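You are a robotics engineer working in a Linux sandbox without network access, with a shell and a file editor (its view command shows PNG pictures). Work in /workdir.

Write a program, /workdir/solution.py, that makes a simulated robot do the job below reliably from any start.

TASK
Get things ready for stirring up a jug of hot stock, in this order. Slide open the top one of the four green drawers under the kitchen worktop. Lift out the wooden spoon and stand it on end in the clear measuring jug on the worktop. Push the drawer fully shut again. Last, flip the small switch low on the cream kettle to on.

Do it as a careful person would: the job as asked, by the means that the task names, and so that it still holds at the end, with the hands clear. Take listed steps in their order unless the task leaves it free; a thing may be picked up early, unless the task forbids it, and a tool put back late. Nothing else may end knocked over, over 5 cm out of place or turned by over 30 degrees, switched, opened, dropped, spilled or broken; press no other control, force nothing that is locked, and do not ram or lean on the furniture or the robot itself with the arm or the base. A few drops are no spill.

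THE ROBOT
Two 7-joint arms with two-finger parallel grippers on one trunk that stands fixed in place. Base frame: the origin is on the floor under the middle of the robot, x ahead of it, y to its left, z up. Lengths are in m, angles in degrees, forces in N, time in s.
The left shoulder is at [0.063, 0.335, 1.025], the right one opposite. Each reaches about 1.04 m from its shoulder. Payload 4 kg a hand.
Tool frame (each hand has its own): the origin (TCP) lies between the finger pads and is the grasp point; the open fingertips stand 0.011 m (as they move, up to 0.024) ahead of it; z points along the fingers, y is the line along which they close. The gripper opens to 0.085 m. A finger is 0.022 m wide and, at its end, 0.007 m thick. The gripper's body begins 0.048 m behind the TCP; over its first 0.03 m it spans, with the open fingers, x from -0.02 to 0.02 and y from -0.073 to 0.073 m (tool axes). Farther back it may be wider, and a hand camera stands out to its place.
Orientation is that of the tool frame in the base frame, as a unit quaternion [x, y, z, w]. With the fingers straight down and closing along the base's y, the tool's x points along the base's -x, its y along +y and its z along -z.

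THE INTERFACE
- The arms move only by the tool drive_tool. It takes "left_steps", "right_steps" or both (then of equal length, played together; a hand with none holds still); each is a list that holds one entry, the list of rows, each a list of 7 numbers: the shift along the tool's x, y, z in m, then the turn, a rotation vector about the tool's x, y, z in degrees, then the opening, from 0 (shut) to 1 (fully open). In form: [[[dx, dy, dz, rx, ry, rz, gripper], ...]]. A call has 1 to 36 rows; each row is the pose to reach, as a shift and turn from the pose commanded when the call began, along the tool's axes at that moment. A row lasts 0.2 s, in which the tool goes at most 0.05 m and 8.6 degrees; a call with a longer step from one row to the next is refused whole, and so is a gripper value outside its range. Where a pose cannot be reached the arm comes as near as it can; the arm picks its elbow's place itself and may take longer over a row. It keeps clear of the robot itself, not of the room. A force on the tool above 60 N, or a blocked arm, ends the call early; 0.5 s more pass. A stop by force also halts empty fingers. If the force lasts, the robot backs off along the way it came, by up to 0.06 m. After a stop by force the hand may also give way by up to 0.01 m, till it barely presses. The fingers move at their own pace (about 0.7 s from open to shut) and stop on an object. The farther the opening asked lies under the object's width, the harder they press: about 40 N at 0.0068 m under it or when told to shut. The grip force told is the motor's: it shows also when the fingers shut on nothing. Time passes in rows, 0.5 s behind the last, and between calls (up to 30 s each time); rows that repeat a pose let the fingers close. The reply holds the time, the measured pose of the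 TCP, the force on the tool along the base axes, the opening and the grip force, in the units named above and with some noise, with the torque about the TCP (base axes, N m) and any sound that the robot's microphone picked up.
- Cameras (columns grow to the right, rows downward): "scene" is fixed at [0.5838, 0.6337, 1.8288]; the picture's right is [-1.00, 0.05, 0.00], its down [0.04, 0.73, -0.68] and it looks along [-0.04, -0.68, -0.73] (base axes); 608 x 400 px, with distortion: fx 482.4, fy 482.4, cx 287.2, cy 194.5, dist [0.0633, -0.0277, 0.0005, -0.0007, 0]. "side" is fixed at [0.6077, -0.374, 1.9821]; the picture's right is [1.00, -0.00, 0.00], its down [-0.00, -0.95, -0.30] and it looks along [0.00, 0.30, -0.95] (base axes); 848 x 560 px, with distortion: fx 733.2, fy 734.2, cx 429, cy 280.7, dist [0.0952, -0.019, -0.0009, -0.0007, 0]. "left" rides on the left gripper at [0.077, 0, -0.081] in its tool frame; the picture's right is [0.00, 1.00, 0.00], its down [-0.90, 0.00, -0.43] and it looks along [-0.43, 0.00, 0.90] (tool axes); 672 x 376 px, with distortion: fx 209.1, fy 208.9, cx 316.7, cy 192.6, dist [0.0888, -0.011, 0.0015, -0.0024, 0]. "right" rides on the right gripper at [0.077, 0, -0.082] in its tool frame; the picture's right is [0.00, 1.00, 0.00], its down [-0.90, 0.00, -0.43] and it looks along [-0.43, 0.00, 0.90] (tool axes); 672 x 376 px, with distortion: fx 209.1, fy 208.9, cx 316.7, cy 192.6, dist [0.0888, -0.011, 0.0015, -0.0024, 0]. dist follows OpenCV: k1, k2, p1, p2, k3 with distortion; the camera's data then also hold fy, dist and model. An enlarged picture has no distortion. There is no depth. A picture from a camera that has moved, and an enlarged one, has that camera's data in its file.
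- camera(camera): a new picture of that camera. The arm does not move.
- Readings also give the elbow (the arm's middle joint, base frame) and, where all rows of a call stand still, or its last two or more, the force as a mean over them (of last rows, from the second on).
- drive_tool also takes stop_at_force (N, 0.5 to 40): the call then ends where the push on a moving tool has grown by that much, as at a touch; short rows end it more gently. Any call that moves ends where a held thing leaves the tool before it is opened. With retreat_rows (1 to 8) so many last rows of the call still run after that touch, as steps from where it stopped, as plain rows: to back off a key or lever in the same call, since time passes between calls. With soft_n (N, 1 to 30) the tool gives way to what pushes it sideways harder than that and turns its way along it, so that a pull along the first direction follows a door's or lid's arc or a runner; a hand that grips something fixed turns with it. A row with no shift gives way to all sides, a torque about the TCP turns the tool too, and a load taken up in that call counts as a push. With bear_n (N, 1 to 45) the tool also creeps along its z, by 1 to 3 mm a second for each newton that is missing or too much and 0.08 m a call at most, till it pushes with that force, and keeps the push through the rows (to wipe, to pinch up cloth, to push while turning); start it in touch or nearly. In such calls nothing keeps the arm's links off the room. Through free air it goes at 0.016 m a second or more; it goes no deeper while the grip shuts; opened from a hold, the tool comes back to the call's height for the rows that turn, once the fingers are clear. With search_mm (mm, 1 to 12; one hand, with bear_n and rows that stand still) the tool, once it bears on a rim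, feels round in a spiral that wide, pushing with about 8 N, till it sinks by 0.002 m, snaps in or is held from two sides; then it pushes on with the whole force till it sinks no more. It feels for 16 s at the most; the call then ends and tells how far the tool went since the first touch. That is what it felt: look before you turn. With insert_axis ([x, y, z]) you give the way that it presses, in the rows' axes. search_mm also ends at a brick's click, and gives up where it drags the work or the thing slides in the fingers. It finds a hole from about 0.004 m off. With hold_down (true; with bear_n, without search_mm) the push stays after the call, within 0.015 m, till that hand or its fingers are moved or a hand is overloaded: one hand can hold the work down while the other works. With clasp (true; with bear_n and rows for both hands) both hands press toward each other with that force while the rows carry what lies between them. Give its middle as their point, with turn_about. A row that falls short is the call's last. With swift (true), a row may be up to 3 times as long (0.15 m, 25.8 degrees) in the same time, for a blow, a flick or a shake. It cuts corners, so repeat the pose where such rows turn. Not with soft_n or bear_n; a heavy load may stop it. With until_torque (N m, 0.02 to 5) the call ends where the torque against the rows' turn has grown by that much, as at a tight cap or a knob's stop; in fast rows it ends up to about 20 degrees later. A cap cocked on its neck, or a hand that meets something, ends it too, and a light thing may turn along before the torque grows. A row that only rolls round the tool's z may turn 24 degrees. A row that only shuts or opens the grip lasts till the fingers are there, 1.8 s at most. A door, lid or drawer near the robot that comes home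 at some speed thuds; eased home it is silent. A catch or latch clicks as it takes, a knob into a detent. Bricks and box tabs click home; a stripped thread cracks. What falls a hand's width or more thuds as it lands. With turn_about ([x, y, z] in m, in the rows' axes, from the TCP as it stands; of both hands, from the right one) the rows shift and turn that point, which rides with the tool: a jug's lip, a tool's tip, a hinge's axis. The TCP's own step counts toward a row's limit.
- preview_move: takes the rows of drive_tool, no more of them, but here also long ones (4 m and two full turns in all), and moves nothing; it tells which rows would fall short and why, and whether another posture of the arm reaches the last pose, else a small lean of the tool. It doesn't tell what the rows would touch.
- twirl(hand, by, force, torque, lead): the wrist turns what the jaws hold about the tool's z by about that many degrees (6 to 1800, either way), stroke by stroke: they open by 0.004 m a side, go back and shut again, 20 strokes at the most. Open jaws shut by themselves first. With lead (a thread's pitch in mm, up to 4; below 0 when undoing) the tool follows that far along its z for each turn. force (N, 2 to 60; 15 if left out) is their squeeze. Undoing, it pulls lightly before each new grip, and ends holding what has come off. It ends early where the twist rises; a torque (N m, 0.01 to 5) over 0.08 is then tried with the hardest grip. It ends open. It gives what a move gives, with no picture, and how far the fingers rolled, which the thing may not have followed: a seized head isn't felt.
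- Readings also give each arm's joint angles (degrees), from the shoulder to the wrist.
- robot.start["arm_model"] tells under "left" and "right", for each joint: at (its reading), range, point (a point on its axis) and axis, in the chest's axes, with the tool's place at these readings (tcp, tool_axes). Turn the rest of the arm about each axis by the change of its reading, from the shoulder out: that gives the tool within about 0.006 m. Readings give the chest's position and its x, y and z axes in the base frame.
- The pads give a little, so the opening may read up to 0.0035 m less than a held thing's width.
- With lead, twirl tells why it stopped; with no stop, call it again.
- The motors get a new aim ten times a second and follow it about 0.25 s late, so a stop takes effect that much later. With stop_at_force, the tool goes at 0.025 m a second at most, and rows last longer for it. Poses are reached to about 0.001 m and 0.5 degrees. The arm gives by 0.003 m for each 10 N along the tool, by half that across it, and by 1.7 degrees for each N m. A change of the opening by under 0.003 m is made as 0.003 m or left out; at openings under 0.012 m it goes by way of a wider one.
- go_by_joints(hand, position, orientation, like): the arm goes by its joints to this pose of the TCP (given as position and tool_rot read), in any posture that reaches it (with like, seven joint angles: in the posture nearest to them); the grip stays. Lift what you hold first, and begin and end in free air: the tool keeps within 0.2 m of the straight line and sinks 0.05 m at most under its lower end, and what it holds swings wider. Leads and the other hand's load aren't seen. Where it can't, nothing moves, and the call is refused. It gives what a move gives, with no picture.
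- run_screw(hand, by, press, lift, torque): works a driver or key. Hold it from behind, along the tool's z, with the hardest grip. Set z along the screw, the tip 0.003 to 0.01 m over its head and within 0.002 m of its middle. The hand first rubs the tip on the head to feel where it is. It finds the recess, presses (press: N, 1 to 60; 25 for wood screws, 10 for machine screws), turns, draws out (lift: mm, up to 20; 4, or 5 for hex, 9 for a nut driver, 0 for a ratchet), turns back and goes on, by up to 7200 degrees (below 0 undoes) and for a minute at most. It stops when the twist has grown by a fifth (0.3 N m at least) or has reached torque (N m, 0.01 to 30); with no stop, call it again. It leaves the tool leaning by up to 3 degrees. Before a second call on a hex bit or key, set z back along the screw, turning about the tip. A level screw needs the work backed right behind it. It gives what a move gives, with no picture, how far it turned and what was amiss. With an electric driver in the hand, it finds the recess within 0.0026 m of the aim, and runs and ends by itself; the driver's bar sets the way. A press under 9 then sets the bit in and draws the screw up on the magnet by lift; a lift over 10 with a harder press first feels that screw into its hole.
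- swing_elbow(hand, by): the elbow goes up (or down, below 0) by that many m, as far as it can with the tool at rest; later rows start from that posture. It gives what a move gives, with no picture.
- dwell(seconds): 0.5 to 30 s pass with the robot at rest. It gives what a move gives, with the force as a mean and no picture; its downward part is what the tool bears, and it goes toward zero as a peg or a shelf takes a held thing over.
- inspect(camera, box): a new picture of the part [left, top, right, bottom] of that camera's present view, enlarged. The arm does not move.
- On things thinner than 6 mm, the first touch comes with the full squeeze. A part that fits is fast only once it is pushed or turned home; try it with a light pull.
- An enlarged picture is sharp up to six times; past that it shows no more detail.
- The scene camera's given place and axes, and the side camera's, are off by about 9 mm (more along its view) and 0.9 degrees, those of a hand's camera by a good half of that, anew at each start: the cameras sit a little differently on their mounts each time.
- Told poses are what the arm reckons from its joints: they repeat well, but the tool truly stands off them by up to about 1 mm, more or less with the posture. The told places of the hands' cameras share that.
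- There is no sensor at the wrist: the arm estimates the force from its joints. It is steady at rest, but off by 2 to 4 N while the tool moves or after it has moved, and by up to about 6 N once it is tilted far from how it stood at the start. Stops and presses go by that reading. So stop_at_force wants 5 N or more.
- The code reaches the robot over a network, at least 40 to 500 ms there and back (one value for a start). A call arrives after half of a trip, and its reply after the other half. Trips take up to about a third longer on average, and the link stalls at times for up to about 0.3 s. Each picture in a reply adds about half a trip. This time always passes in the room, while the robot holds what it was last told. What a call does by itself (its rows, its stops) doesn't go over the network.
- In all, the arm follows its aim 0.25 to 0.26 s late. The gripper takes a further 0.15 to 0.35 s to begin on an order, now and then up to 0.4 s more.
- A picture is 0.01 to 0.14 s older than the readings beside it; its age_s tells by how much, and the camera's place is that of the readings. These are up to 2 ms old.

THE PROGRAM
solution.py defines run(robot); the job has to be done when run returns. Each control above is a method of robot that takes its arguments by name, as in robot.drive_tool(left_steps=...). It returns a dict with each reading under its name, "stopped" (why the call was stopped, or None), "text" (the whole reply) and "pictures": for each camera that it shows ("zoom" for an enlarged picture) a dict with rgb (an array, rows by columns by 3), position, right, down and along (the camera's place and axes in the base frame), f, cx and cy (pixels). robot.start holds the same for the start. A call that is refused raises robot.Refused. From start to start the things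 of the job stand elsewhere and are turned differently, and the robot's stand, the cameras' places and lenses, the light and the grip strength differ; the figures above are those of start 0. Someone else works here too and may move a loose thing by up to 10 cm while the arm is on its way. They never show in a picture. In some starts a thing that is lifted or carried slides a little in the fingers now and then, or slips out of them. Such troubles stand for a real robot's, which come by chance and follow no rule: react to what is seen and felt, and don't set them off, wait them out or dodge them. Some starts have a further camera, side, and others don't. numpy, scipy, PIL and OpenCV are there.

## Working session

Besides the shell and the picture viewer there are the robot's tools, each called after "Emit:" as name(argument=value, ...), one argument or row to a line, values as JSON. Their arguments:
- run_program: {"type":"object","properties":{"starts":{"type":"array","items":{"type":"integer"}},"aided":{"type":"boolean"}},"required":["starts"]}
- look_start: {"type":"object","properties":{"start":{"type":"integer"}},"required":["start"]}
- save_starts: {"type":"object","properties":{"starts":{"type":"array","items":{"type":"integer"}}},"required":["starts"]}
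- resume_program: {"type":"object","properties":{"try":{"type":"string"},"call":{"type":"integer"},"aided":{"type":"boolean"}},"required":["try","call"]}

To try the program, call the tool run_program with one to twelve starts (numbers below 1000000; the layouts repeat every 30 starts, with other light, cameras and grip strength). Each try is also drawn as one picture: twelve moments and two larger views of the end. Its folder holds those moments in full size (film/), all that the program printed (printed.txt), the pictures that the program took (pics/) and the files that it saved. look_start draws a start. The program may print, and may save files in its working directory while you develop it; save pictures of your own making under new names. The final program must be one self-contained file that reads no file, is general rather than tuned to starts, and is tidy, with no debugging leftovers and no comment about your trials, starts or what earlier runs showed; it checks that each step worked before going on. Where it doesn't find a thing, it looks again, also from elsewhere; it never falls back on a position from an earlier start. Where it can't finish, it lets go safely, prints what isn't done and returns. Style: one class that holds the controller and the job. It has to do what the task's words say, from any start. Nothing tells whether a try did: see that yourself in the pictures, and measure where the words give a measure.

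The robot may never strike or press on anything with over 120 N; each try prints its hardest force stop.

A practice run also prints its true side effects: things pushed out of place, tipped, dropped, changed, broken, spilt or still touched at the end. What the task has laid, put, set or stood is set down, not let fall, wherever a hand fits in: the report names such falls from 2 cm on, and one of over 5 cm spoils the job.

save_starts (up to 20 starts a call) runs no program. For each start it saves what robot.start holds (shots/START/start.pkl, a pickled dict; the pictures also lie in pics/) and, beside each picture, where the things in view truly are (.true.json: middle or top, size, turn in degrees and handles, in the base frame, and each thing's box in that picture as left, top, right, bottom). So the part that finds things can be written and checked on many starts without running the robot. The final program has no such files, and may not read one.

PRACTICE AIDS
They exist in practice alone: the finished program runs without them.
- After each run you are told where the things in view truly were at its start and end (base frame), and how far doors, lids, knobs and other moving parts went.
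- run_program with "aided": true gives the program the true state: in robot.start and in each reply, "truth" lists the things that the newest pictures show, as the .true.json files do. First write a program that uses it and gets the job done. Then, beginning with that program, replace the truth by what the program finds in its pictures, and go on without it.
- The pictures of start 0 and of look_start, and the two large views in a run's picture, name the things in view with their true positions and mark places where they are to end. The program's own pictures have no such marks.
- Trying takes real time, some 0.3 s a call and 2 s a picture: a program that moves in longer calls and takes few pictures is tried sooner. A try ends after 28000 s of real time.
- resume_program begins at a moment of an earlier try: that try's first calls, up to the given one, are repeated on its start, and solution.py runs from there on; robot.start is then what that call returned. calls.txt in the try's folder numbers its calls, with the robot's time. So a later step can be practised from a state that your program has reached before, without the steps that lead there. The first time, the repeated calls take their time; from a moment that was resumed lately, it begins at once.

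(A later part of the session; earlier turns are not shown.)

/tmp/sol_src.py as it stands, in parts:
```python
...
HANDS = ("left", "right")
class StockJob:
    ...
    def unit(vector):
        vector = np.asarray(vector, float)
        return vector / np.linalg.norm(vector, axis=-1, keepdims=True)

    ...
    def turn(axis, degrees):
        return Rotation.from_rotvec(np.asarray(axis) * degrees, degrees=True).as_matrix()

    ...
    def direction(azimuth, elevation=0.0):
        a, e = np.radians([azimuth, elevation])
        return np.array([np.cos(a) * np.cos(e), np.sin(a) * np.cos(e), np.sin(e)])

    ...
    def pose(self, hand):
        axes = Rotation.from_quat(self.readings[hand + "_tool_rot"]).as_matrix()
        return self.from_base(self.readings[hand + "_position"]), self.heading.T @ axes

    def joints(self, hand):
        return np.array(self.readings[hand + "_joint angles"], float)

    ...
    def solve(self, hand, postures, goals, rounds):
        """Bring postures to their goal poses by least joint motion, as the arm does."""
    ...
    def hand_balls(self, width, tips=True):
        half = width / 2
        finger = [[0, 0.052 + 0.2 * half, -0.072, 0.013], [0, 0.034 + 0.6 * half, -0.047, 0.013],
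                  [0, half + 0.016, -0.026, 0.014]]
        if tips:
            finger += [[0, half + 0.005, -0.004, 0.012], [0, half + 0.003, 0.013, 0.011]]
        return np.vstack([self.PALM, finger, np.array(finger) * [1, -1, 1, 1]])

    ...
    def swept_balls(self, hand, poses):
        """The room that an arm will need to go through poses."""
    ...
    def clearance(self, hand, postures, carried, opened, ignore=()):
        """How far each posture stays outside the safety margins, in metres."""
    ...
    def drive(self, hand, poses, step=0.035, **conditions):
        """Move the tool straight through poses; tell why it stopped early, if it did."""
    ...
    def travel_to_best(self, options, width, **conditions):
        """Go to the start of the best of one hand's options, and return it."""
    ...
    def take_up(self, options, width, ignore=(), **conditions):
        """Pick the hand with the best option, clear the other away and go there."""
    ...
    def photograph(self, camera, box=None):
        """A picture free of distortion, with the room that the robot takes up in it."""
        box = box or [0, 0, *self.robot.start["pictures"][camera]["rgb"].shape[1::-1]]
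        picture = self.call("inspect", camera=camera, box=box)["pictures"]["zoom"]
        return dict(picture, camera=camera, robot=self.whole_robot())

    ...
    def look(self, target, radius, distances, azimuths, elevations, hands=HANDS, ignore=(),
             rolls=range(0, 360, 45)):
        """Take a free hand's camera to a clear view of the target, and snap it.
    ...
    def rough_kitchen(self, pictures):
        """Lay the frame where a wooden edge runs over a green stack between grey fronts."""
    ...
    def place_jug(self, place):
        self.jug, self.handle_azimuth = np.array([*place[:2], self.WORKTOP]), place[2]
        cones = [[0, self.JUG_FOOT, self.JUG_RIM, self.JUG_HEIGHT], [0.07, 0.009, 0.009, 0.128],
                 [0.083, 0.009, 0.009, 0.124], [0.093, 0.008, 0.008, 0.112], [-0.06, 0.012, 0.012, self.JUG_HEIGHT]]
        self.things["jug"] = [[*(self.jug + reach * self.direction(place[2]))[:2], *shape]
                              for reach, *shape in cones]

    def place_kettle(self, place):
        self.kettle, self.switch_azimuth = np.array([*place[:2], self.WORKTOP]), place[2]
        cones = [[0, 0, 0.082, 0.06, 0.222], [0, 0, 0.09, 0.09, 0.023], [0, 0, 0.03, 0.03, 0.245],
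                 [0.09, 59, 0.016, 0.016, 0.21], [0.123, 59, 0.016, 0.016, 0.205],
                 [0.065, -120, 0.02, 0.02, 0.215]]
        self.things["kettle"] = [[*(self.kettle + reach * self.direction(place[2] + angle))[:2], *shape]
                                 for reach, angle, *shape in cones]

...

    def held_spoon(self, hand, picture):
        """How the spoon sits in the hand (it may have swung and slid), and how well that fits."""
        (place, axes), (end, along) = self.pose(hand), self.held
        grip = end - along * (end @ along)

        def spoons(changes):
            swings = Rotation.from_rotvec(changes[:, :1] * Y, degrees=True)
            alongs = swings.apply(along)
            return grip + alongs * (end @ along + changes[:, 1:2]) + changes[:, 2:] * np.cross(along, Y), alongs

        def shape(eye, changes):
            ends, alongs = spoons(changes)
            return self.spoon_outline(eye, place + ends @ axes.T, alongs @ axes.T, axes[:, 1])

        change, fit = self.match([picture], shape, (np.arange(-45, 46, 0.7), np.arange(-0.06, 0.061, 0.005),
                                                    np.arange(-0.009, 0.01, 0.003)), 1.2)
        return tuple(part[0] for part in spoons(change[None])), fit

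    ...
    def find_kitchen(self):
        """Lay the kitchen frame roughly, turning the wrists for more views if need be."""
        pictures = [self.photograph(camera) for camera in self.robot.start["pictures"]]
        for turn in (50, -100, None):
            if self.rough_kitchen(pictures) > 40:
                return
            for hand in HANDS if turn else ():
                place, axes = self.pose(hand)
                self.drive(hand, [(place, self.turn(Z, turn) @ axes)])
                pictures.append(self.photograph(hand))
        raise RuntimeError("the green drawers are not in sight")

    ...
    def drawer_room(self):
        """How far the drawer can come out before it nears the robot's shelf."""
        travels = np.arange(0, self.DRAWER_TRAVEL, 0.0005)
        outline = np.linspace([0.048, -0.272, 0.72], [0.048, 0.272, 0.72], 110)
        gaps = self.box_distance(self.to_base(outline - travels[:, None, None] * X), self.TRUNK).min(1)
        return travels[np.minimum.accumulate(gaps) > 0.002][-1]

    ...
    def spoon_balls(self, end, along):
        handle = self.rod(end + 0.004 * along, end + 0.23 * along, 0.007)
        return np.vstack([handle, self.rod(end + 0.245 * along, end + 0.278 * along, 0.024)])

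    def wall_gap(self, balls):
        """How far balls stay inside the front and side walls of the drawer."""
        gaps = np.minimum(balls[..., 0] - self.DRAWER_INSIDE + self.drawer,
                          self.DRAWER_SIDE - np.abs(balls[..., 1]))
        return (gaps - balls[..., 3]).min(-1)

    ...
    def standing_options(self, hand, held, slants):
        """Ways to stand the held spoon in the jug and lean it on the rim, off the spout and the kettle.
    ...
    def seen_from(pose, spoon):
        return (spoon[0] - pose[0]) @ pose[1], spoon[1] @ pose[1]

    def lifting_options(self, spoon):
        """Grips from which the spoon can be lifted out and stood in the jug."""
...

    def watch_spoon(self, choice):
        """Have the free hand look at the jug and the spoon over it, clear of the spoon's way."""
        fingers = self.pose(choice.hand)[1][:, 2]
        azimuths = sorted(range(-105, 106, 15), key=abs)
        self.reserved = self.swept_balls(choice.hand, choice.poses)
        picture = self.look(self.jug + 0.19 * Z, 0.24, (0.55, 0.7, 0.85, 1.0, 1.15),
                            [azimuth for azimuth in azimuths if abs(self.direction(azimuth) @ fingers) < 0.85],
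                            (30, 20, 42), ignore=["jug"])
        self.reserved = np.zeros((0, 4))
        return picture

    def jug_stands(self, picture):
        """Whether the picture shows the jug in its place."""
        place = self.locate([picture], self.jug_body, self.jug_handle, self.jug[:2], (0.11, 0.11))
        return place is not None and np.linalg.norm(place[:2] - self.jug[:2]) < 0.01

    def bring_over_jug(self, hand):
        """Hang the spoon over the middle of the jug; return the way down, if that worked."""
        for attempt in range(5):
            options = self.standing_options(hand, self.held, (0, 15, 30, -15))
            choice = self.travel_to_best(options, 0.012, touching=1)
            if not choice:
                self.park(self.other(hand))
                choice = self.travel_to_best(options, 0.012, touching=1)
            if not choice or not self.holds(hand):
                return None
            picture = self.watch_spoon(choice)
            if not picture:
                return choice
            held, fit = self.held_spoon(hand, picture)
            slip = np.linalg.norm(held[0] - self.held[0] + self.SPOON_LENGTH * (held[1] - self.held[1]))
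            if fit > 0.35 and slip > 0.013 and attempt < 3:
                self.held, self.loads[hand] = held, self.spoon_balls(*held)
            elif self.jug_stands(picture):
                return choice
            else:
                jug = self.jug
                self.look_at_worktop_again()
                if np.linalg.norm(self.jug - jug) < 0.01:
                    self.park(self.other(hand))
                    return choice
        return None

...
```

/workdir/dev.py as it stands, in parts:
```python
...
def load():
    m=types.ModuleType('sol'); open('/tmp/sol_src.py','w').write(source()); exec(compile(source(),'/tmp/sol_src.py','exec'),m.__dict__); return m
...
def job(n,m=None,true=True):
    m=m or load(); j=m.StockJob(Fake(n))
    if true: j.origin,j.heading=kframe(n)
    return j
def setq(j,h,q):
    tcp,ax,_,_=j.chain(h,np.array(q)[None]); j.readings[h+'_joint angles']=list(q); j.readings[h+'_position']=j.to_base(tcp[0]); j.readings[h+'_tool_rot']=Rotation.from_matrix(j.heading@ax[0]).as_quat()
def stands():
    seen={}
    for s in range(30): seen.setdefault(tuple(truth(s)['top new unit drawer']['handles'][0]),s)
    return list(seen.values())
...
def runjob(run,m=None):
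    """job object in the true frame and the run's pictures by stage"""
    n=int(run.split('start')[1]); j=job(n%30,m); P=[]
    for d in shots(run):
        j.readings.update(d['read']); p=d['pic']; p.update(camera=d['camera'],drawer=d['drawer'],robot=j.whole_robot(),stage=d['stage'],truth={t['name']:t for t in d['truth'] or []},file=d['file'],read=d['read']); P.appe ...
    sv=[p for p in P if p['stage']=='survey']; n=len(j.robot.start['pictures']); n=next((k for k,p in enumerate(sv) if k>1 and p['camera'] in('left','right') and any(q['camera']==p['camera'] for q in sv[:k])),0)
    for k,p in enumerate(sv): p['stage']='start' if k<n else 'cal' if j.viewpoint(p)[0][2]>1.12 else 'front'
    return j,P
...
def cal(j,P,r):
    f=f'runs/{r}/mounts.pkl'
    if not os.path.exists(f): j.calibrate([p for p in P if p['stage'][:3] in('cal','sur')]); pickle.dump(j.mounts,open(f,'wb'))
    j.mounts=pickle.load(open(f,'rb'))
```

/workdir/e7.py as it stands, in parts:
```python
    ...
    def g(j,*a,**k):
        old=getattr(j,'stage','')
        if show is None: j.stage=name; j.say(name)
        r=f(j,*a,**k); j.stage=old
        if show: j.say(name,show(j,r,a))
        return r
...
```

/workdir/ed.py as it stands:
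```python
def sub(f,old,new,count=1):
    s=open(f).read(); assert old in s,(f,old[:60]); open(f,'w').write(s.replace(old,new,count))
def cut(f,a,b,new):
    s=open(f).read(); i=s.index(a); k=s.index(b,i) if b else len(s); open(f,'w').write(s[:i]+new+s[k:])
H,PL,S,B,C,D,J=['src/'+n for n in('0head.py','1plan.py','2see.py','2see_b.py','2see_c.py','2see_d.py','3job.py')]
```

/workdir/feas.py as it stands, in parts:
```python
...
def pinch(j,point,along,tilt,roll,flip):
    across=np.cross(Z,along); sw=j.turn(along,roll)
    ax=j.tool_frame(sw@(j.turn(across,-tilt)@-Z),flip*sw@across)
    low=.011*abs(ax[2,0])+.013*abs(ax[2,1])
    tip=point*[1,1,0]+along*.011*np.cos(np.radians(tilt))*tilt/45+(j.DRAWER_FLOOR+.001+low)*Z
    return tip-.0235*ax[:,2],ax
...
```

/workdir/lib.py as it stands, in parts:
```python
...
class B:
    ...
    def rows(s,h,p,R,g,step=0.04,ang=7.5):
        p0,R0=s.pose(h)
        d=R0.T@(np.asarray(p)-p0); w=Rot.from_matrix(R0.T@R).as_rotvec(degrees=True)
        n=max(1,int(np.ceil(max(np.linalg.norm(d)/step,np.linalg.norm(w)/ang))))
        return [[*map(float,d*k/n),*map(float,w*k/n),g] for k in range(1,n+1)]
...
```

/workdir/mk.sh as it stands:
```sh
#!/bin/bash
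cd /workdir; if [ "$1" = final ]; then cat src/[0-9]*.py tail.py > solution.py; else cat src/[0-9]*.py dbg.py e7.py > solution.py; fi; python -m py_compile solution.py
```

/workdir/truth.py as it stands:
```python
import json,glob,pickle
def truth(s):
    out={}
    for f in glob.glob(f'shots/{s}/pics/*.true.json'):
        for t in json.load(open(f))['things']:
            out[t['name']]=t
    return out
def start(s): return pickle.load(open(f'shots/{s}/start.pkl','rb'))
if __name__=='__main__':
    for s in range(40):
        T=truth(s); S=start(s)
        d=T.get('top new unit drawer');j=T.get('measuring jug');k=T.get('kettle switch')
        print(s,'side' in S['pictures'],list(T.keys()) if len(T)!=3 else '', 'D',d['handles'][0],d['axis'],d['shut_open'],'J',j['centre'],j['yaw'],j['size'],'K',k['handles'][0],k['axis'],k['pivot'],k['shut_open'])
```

```bash
cd /workdir && python - <<'E'
from ed import *
cut(J,"    def watch_spoon","    def jug_stands",'''    def watch_spoon(self, choice):
        """Have the free hand look at the jug and the spoon over it, from the side and clear of the spoon's way."""
        fingers = self.unit(self.pose(choice.hand)[1][:, 2] * [1, 1, 0])
        self.reserved = self.swept_balls(choice.hand, choice.poses)
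        for height, elevations, slant in ((0.19, (30, 20, 42), 30), (0.13, (25, 15, 35, 8), 18)):
            azimuths = [azimuth for azimuth in sorted(range(-110, 111, 10), key=abs)
                        if abs(self.direction(azimuth) @ fingers) < self.direction(slant)[0]]
            picture = self.look(self.jug + height * Z, 0.43 - height, (0.55, 0.7, 0.85, 1.0, 1.15), azimuths,
                                elevations, ignore=["jug"])
            if picture:
                break
        self.reserved = np.zeros((0, 4))
        return picture

''')
E
cat > t35.py <<'E'
from dev import *
import sys
m=load(); X,Y,Z=np.eye(3); rng=np.random.default_rng(int(sys.argv[1]))
class T(m.StockJob):
    def hop(j,h,q,pose=None,halve=True):
        setq(j,h,q); return True
    def set_grip(j,h,w): j.readings[h+'_grip_width']=w
    def snap(j,h,t,r):
        e=j.pose(h); e=e[0]+e[1]@j.CAMERA_PLACE; v=t-e
        return f'h{t[2]-.91:.2f} d{np.linalg.norm(v):.2f} az{np.degrees(np.arctan2(v[1],v[0])):.0f}'
m.StockJob=T
for s in stands()[int(sys.argv[1])%2::2]:
  out=f'{s}: '
  for rep in range(3):
    j=job(s,m); j.drawer=d=j.drawer_room(); j.place_jug([.067,-.29,90]); j.place_kettle([.252,-.128,-130])
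    for _ in range(30):
        x,y,yaw=rng.uniform(.15,.3),rng.uniform(-.1,.1),rng.uniform(-180,180); a=j.direction(yaw); sp=np.array([x-d,y,.766])-.15*a,a
        if j.wall_gap(j.spoon_balls(*sp))<.01: continue
        c=j.take_up(j.lifting_options(sp),.04,touching=1)
        if c: break
    else: out+='nolift | '; continue
    h=c.hand; q=j.joints(h)[None]
    for p in c.poses[1:]: q,_=j.solve(h,q,(p[0][None],p[1][None]),10)
    setq(j,h,q[0]); j.set_grip(h,.012); j.held=j.seen_from(c.pinch.pose,c.pinch.spoon); j.loads[h]=j.spoon_balls(*j.held)
    o=j.standing_options(h,j.held,(0,15,30,-15)); c=j.travel_to_best(o,.012,touching=1)
    if not c: out+='nostand | '; continue
    t=time.time(); out+=f'{h[0]} {j.watch_spoon(c)} {time.time()-t:.0f}s | '
  print(out,flush=True)
E
(OMP_NUM_THREADS=1 timeout 560 python t35.py 0 > /tmp/a0 2>&1 &  OMP_NUM_THREADS=1 timeout 560 python t35.py 1 > /tmp/a1 2>&1; wait); cat /tmp/a0 /tmp/a1
```

```text
0: r h0.19 d0.85 az0 1s | r h0.19 d0.85 az-70 0s | l h0.19 d0.55 az30 1s | 
2: r h0.13 d0.55 az-70 1s | r h0.19 d0.70 az0 1s | r h0.13 d0.55 az-30 1s | 
5: r h0.19 d0.70 az-100 1s | r h0.19 d0.70 az-100 1s | nolift | 
7: l h0.19 d0.55 az50 0s | l h0.19 d0.55 az40 1s | r h0.13 d0.55 az-70 1s | 
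10: r h0.19 d0.70 az-90 0s | r h0.13 d0.55 az-70 1s | l h0.19 d0.55 az30 0s | 
14: r h0.19 d0.85 az-80 0s | r h0.19 d0.85 az-80 0s | r h0.19 d0.85 az-80 0s | 
17: l h0.19 d0.55 az30 1s | l h0.19 d0.55 az30 1s | l h0.19 d0.55 az40 0s | 
23: r h0.19 d0.85 az-80 0s | r h0.19 d0.85 az-70 0s | r h0.13 d0.55 az-70 1s | 
25: l h0.19 d0.55 az40 1s | r h0.13 d0.55 az-70 1s | l h0.19 d0.55 az20 1s | 
27: r h0.19 d1.15 az-0 1s | r h0.19 d0.55 az0 4s | r h0.19 d0.85 az10 1s | 
1: r h0.19 d0.55 az-100 1s | r h0.19 d0.55 az-100 1s | r h0.19 d0.55 az-100 1s | 
3: r h0.13 d0.55 az-100 1s | l h0.19 d0.55 az10 0s | r h0.19 d0.55 az-100 1s | 
6: r h0.19 d0.85 az-70 0s | l h0.19 d0.55 az20 1s | l h0.19 d0.55 az30 1s | 
9: r h0.19 d0.70 az10 1s | r h0.19 d0.70 az10 1s | r h0.19 d0.55 az10 2s | 
11: r h0.13 d0.55 az-70 1s | r h0.19 d0.70 az-90 1s | r h0.19 d0.85 az-70 0s | 
15: r h0.13 d0.55 az-70 1s | r h0.19 d0.85 az-80 0s | r h0.19 d0.85 az-80 0s | 
19: l h0.19 d0.55 az40 1s | l h0.19 d0.55 az40 1s | l h0.19 d0.55 az50 0s | 
24: l h0.19 d0.55 az40 1s | l h0.19 d0.55 az40 1s | l h0.19 d0.55 az50 1s | 
26: r h0.19 d0.85 az-80 0s | r h0.19 d0.70 az10 1s | r h0.19 d0.70 az10 1s | 
29: r h0.19 d0.85 az-100 1s | r h0.19 d0.70 az-100 1s | r h0.19 d0.85 az-100 1s | 
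```

```bash
cd /workdir && sed -i 's/for height, elevations, slant in ((0.19, (30, 20, 42), 30), (0.13, (25, 15, 35, 8), 18)):/for slant, (height, elevations) in product((30, 18), ((0.19, (30, 20, 42)), (0.13, (25, 15, 35, 8)))):/' src/3job.py && for r in runs/01[5-8]*; do echo -n "${r#runs/} "; grep "('shape'" $r/log.txt | sed "s/>> match ('shape', 1, //; s/, /,/g" | tr '\n' ' '; echo; done; cat > t36.py <<'E'
from dev import *
import sys
m=load(); X,Y,Z=np.eye(3); rows=[]
r='018_start49'; j,P=runjob(r,m); cal(j,P,r)
for p in P:
    if p['stage']=='watch_spoon': rows.append(cv2.resize(p['rgb'],(672,376)))
cv2.imwrite('v/a.png',np.vstack([np.hstack(rows[:2]),np.hstack([rows[2],rows[2]*0])])[...,::-1])
E
python t36.py
```

```text
015_start35 [0.806,-0.009,-0.002],0.79) 
015_start36 
015_start40 [-10.7,0.005,0.003],0.7) [0.413,-0.009,-0.001],0.71) 
016_start36 [0.5,-0.009,-0.002],0.63) 
016_start37 [0.019,-0.002,-0.004],0.77) 
016_start38 [1.156,-0.001,0.0],0.75) 
016_start40 [-0.2,0.006,0.001],0.74) 
017_start30 [-1.075,-0.008,0.001],0.77) 
017_start32 
017_start33 [-0.681,0.004,-0.001],0.78) 
017_start34 [4.963,0.004,0.001],0.81) [-0.069,0.004,-0.001],0.73) 
017_start39 [-0.331,-0.003,-0.0],0.71) 
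017_start41 [0.763,-0.004,-0.003],0.69) 
017_start42 [0.456,0.003,-0.001],0.79) 
017_start43 [0.85,-0.009,0.002],0.79) 
017_start44 [19.75,0.025,0.011],0.43) 
017_start45 [-0.637,0.002,0.0],0.77) 
017_start47 [0.5,0.002,0.001],0.79) 
017_start48 [-0.462,0.007,-0.002],0.81) 
018_start44 [0.806,-0.006,0.0],0.62) 
018_start46 [-2.081,0.004,-0.004],0.67) 
018_start49 [0.15,-0.061,-0.001],0.78) [-0.331,0.053,0.0],0.7) [-0.244,0.008,-0.0],0.77) 
018_start50 [0.85,0.0,-0.001],0.79) 
018_start51 [-1.819,-0.005,-0.007],0.7) 
018_start52 [4.656,0.007,-0.001],0.54) [-0.244,-0.003,0.001],0.57) 
018_start53 
018_start54 [-1.119,-0.001,-0.002],0.68) 
018_start55 [0.5,-0.004,-0.002],0.77) 
018_start56 [-2.606,0.005,-0.009],0.65) 
018_start57 [-1.775,0.002,-0.003],0.73) 
018_start58 [0.413,0.004,0.002],0.71) 
```

View /workdir/v/a.png

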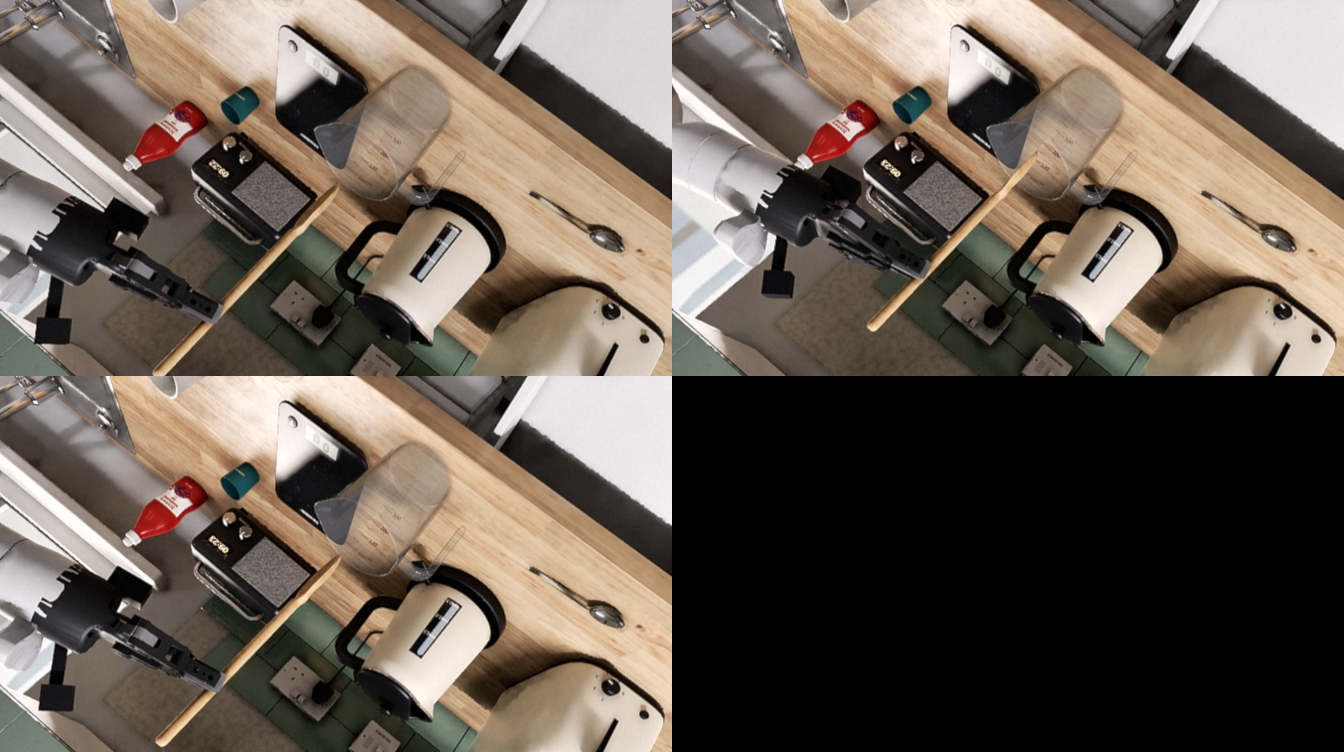

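```bash
cd /workdir && python - <<'E'
from ed import *
sub(J,"0.43 - height, (0.55","0.24, (0.55")
sub(J,"""            held, fit = self.held_spoon(hand, picture)
            slip = np.linalg.norm(held[0] - self.held[0] + self.SPOON_LENGTH * (held[1] - self.held[1]))
            if fit > 0.35 and slip > 0.013 and attempt < 3:
""","""            held, fit = self.held_spoon(hand, picture["camera"])
            slip = held[0] - self.held[0] + self.SPOON_LENGTH * (held[1] - self.held[1])
            if fit > 0.35 and np.linalg.norm(slip - 0.5 * held[1] * (slip @ held[1])) > 0.012 and attempt < 3:
""")
sub(D,"def held_spoon(self, hand, picture):","def held_spoon(self, hand, camera):")
sub(D,"""        grip = end - along * (end @ along)
""","""        grip = end - along * (end @ along)
        picture = self.snap(camera, place + axes @ (end + along * self.SPOON_LENGTH / 2), 0.22)
""")
sub(D,"np.arange(-0.06, 0.061, 0.005)","np.arange(-0.015, 0.061, 0.005)")
sub(J,"""        for turn in (50, -100, None):
            if self.rough_kitchen(pictures) > 40:
""","""        for turn, votes in ((50, 60), (-100, 50), (None, 25)):
            if self.rough_kitchen(pictures) > votes:
""")
E
cat > t37.py <<'E'
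from dev import *
m=load(); X,Y,Z=np.eye(3)
for s in stands():
    j=job(s,m); j.place_jug([.067,-.29,90]); j.place_kettle([.252,-.128,-130]); out=[]
    for h in m.HANDS:
        p,a=j.pose(h); q=j.joints(h)[None]; g=[]
        for t in list(range(0,51,10))+list(range(40,-51,-10)):
            q,ok=j.solve(h,q,(p[None],(j.turn(Z,t)@a)[None]),5); g.append(j.clearance(h,q,j.hand_balls(.085),0)[0] if ok[0] else -9)
        out+=[round(float(g[0]),3),round(float(min(g)),3)]
    print(s,out,end=' | ')
E
python t37.py
```

```text
0 [0.128, -9.0, 0.127, -9.0] | 1 [0.026, -9.0, 0.132, -9.0] | 2 [0.121, -9.0, 0.036, -9.0] | 3 [0.106, -9.0, 0.106, -9.0] | 5 [0.111, -9.0, 0.11, -9.0] | 6 [0.131, -9.0, 0.131, -9.0] | 7 [0.13, -9.0, 0.124, -9.0] | 9 [0.021, -9.0, 0.034, -9.0] | 10 [0.132, -9.0, 0.137, -9.0] | 11 [0.099, -9.0, 0.099, -9.0] | 14 [0.071, -9.0, 0.071, -9.0] | 15 [0.107, -9.0, 0.106, -9.0] | 17 [0.091, -9.0, 0.091, -9.0] | 19 [0.087, -9.0, 0.087, -9.0] | 23 [0.123, -9.0, 0.131, -9.0] | 24 [0.126, -9.0, 0.126, -9.0] | 25 [0.099, -9.0, 0.098, -9.0] | 26 [0.113, -9.0, 0.112, -9.0] | 27 [0.118, 0.09, 0.016, -9.0] | 29 [0.072, -9.0, 0.072, -9.0] | 
```

```bash
cd /workdir && python - <<'E'
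from ed import *
cut(J,"        for turn, votes in","        raise RuntimeError(\"the green",'''        for turn, votes in ((55, 60), (55, 50), (0, 25)):
            if self.rough_kitchen(pictures) > votes:
                return
            for hand in HANDS if turn else ():
                place, axes = self.pose(hand)
                self.drive(hand, [(place, axes @ self.turn(Z, -turn * np.sign(self.joints(hand)[6])))],
                           stop_at_force=10)
                pictures.append(self.photograph(hand))
''')
E
cat > t37.py <<'E'
from dev import *
m=load(); X,Y,Z=np.eye(3)
for s in stands():
    j=job(s,m); j.place_jug([.067,-.29,90]); j.place_kettle([.252,-.128,-130]); out=[]
    for h in m.HANDS:
        p,a=j.pose(h); q=j.joints(h)[None]; g=[]; sg=np.sign(q[0,6]); q0=q[0,6]
        for t in list(range(0,111,10)):
            q,ok=j.solve(h,q,(p[None],(a@j.turn(Z,-t*sg))[None]),5); g.append(j.clearance(h,q,j.hand_balls(.085),0)[0] if ok[0] else -9)
        out+=[round(q0),round(q[0,6]),round(float(min(g)),3)]
    print(s,out,end=' | ')
E
python t37.py; ./mk.sh
```

```text
0 [145, 37, 0.099, 150, 175, -9.0] | 1 [-130, -21, 0.009, 146, 175, -9.0] | 2 [147, 66, 0.121, -145, -175, -9.0] | 3 [144, 36, 0.077, 148, 175, -9.0] | 5 [153, 44, 0.11, 141, 175, -9.0] | 6 [148, 39, 0.102, 148, 175, -9.0] | 7 [152, 42, 0.101, 144, 175, -9.0] | 9 [-153, -61, 0.021, -146, -175, -9.0] | 10 [147, 38, 0.109, 150, 175, -9.0] | 11 [140, 34, 0.069, 153, 175, -9.0] | 14 [143, 36, 0.043, 146, 175, -9.0] | 15 [143, 36, 0.078, 150, 175, -9.0] | 17 [150, 40, 0.063, 142, 175, -9.0] | 19 [153, 43, 0.057, 139, 175, -9.0] | 23 [145, 37, 0.113, 153, 175, -9.0] | 24 [140, 33, 0.109, 145, 175, -9.0] | 25 [150, 41, 0.077, 142, 175, -9.0] | 26 [149, 40, 0.084, 145, 175, -9.0] | 27 [142,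 65, 0.118, -148, -175, -9.0] | 29 [153, 43, 0.04, 137, 175, -9.0] | 
```

```bash
cd /workdir && python - <<'E'
from ed import *
cut(J,"                place, axes = self.pose(hand)\n                self.drive(hand, [(place, axes @ self.turn(Z, -turn","                pictures.append(self.photograph(hand))",'''                posture = self.joints(hand)
                posture[6] -= turn * np.sign(posture[6])
                self.hop(hand, posture)
''')
E
sed -i 's/q,ok=j.solve.*); g.append/q=j.joints(h)[None]; q[0,6]-=t*sg; ok=[1]; g.append/' t37.py; python t37.py; sed -n 1,20p src/3job.py; ./mk.sh
```

```text
0 [145, 35, 0.098, 150, 40, 0.098] | 1 [-130, -20, 0.009, 146, 36, 0.132] | 2 [147, 37, 0.121, -145, -35, 0.036] | 3 [144, 34, 0.077, 148, 38, 0.078] | 5 [153, 43, 0.11, 141, 31, 0.101] | 6 [148, 38, 0.102, 148, 38, 0.102] | 7 [152, 42, 0.101, 144, 34, 0.101] | 9 [-153, -43, 0.021, -146, -36, 0.034] | 10 [147, 37, 0.109, 150, 40, 0.11] | 11 [140, 30, 0.069, 153, 43, 0.069] | 14 [143, 33, 0.044, 146, 36, 0.043] | 15 [143, 33, 0.077, 150, 40, 0.077] | 17 [150, 40, 0.062, 142, 32, 0.062] | 19 [153, 43, 0.057, 139, 29, 0.057] | 23 [145, 35, 0.117, 153, 43, 0.116] | 24 [140, 30, 0.11, 145, 35, 0.111] | 25 [150, 40, 0.077, 142, 32, 0.065] | 26 [149, 39, 0.084, 145, 35, 0.084] | 27 [142, 32, 0.118, -148, -38, 0.016] | 29 [153, 43, 0.04, 137, 27, 0.04] | 
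    # -------------------------------------------------------------- survey

    def find_kitchen(self):
        """Lay the kitchen frame roughly, turning the wrists for more views if need be."""
        pictures = [self.photograph(camera) for camera in self.robot.start["pictures"]]
        for turn, votes in ((55, 60), (55, 50), (0, 25)):
            if self.rough_kitchen(pictures) > votes:
                return
            for hand in HANDS if turn else ():
                posture = self.joints(hand)
                posture[6] -= turn * np.sign(posture[6])
                self.hop(hand, posture)
                pictures.append(self.photograph(hand))
        raise RuntimeError("the green drawers are not in sight")

    def scan_worktop(self, hand, target):
        """Views of the worktop from several sides, with the camera rolled differently in each."""
        ahead = np.degrees(np.arctan2(*(target - self.from_base(self.arms[hand].points[1]))[1::-1]))
        self.park(self.other(hand))
```

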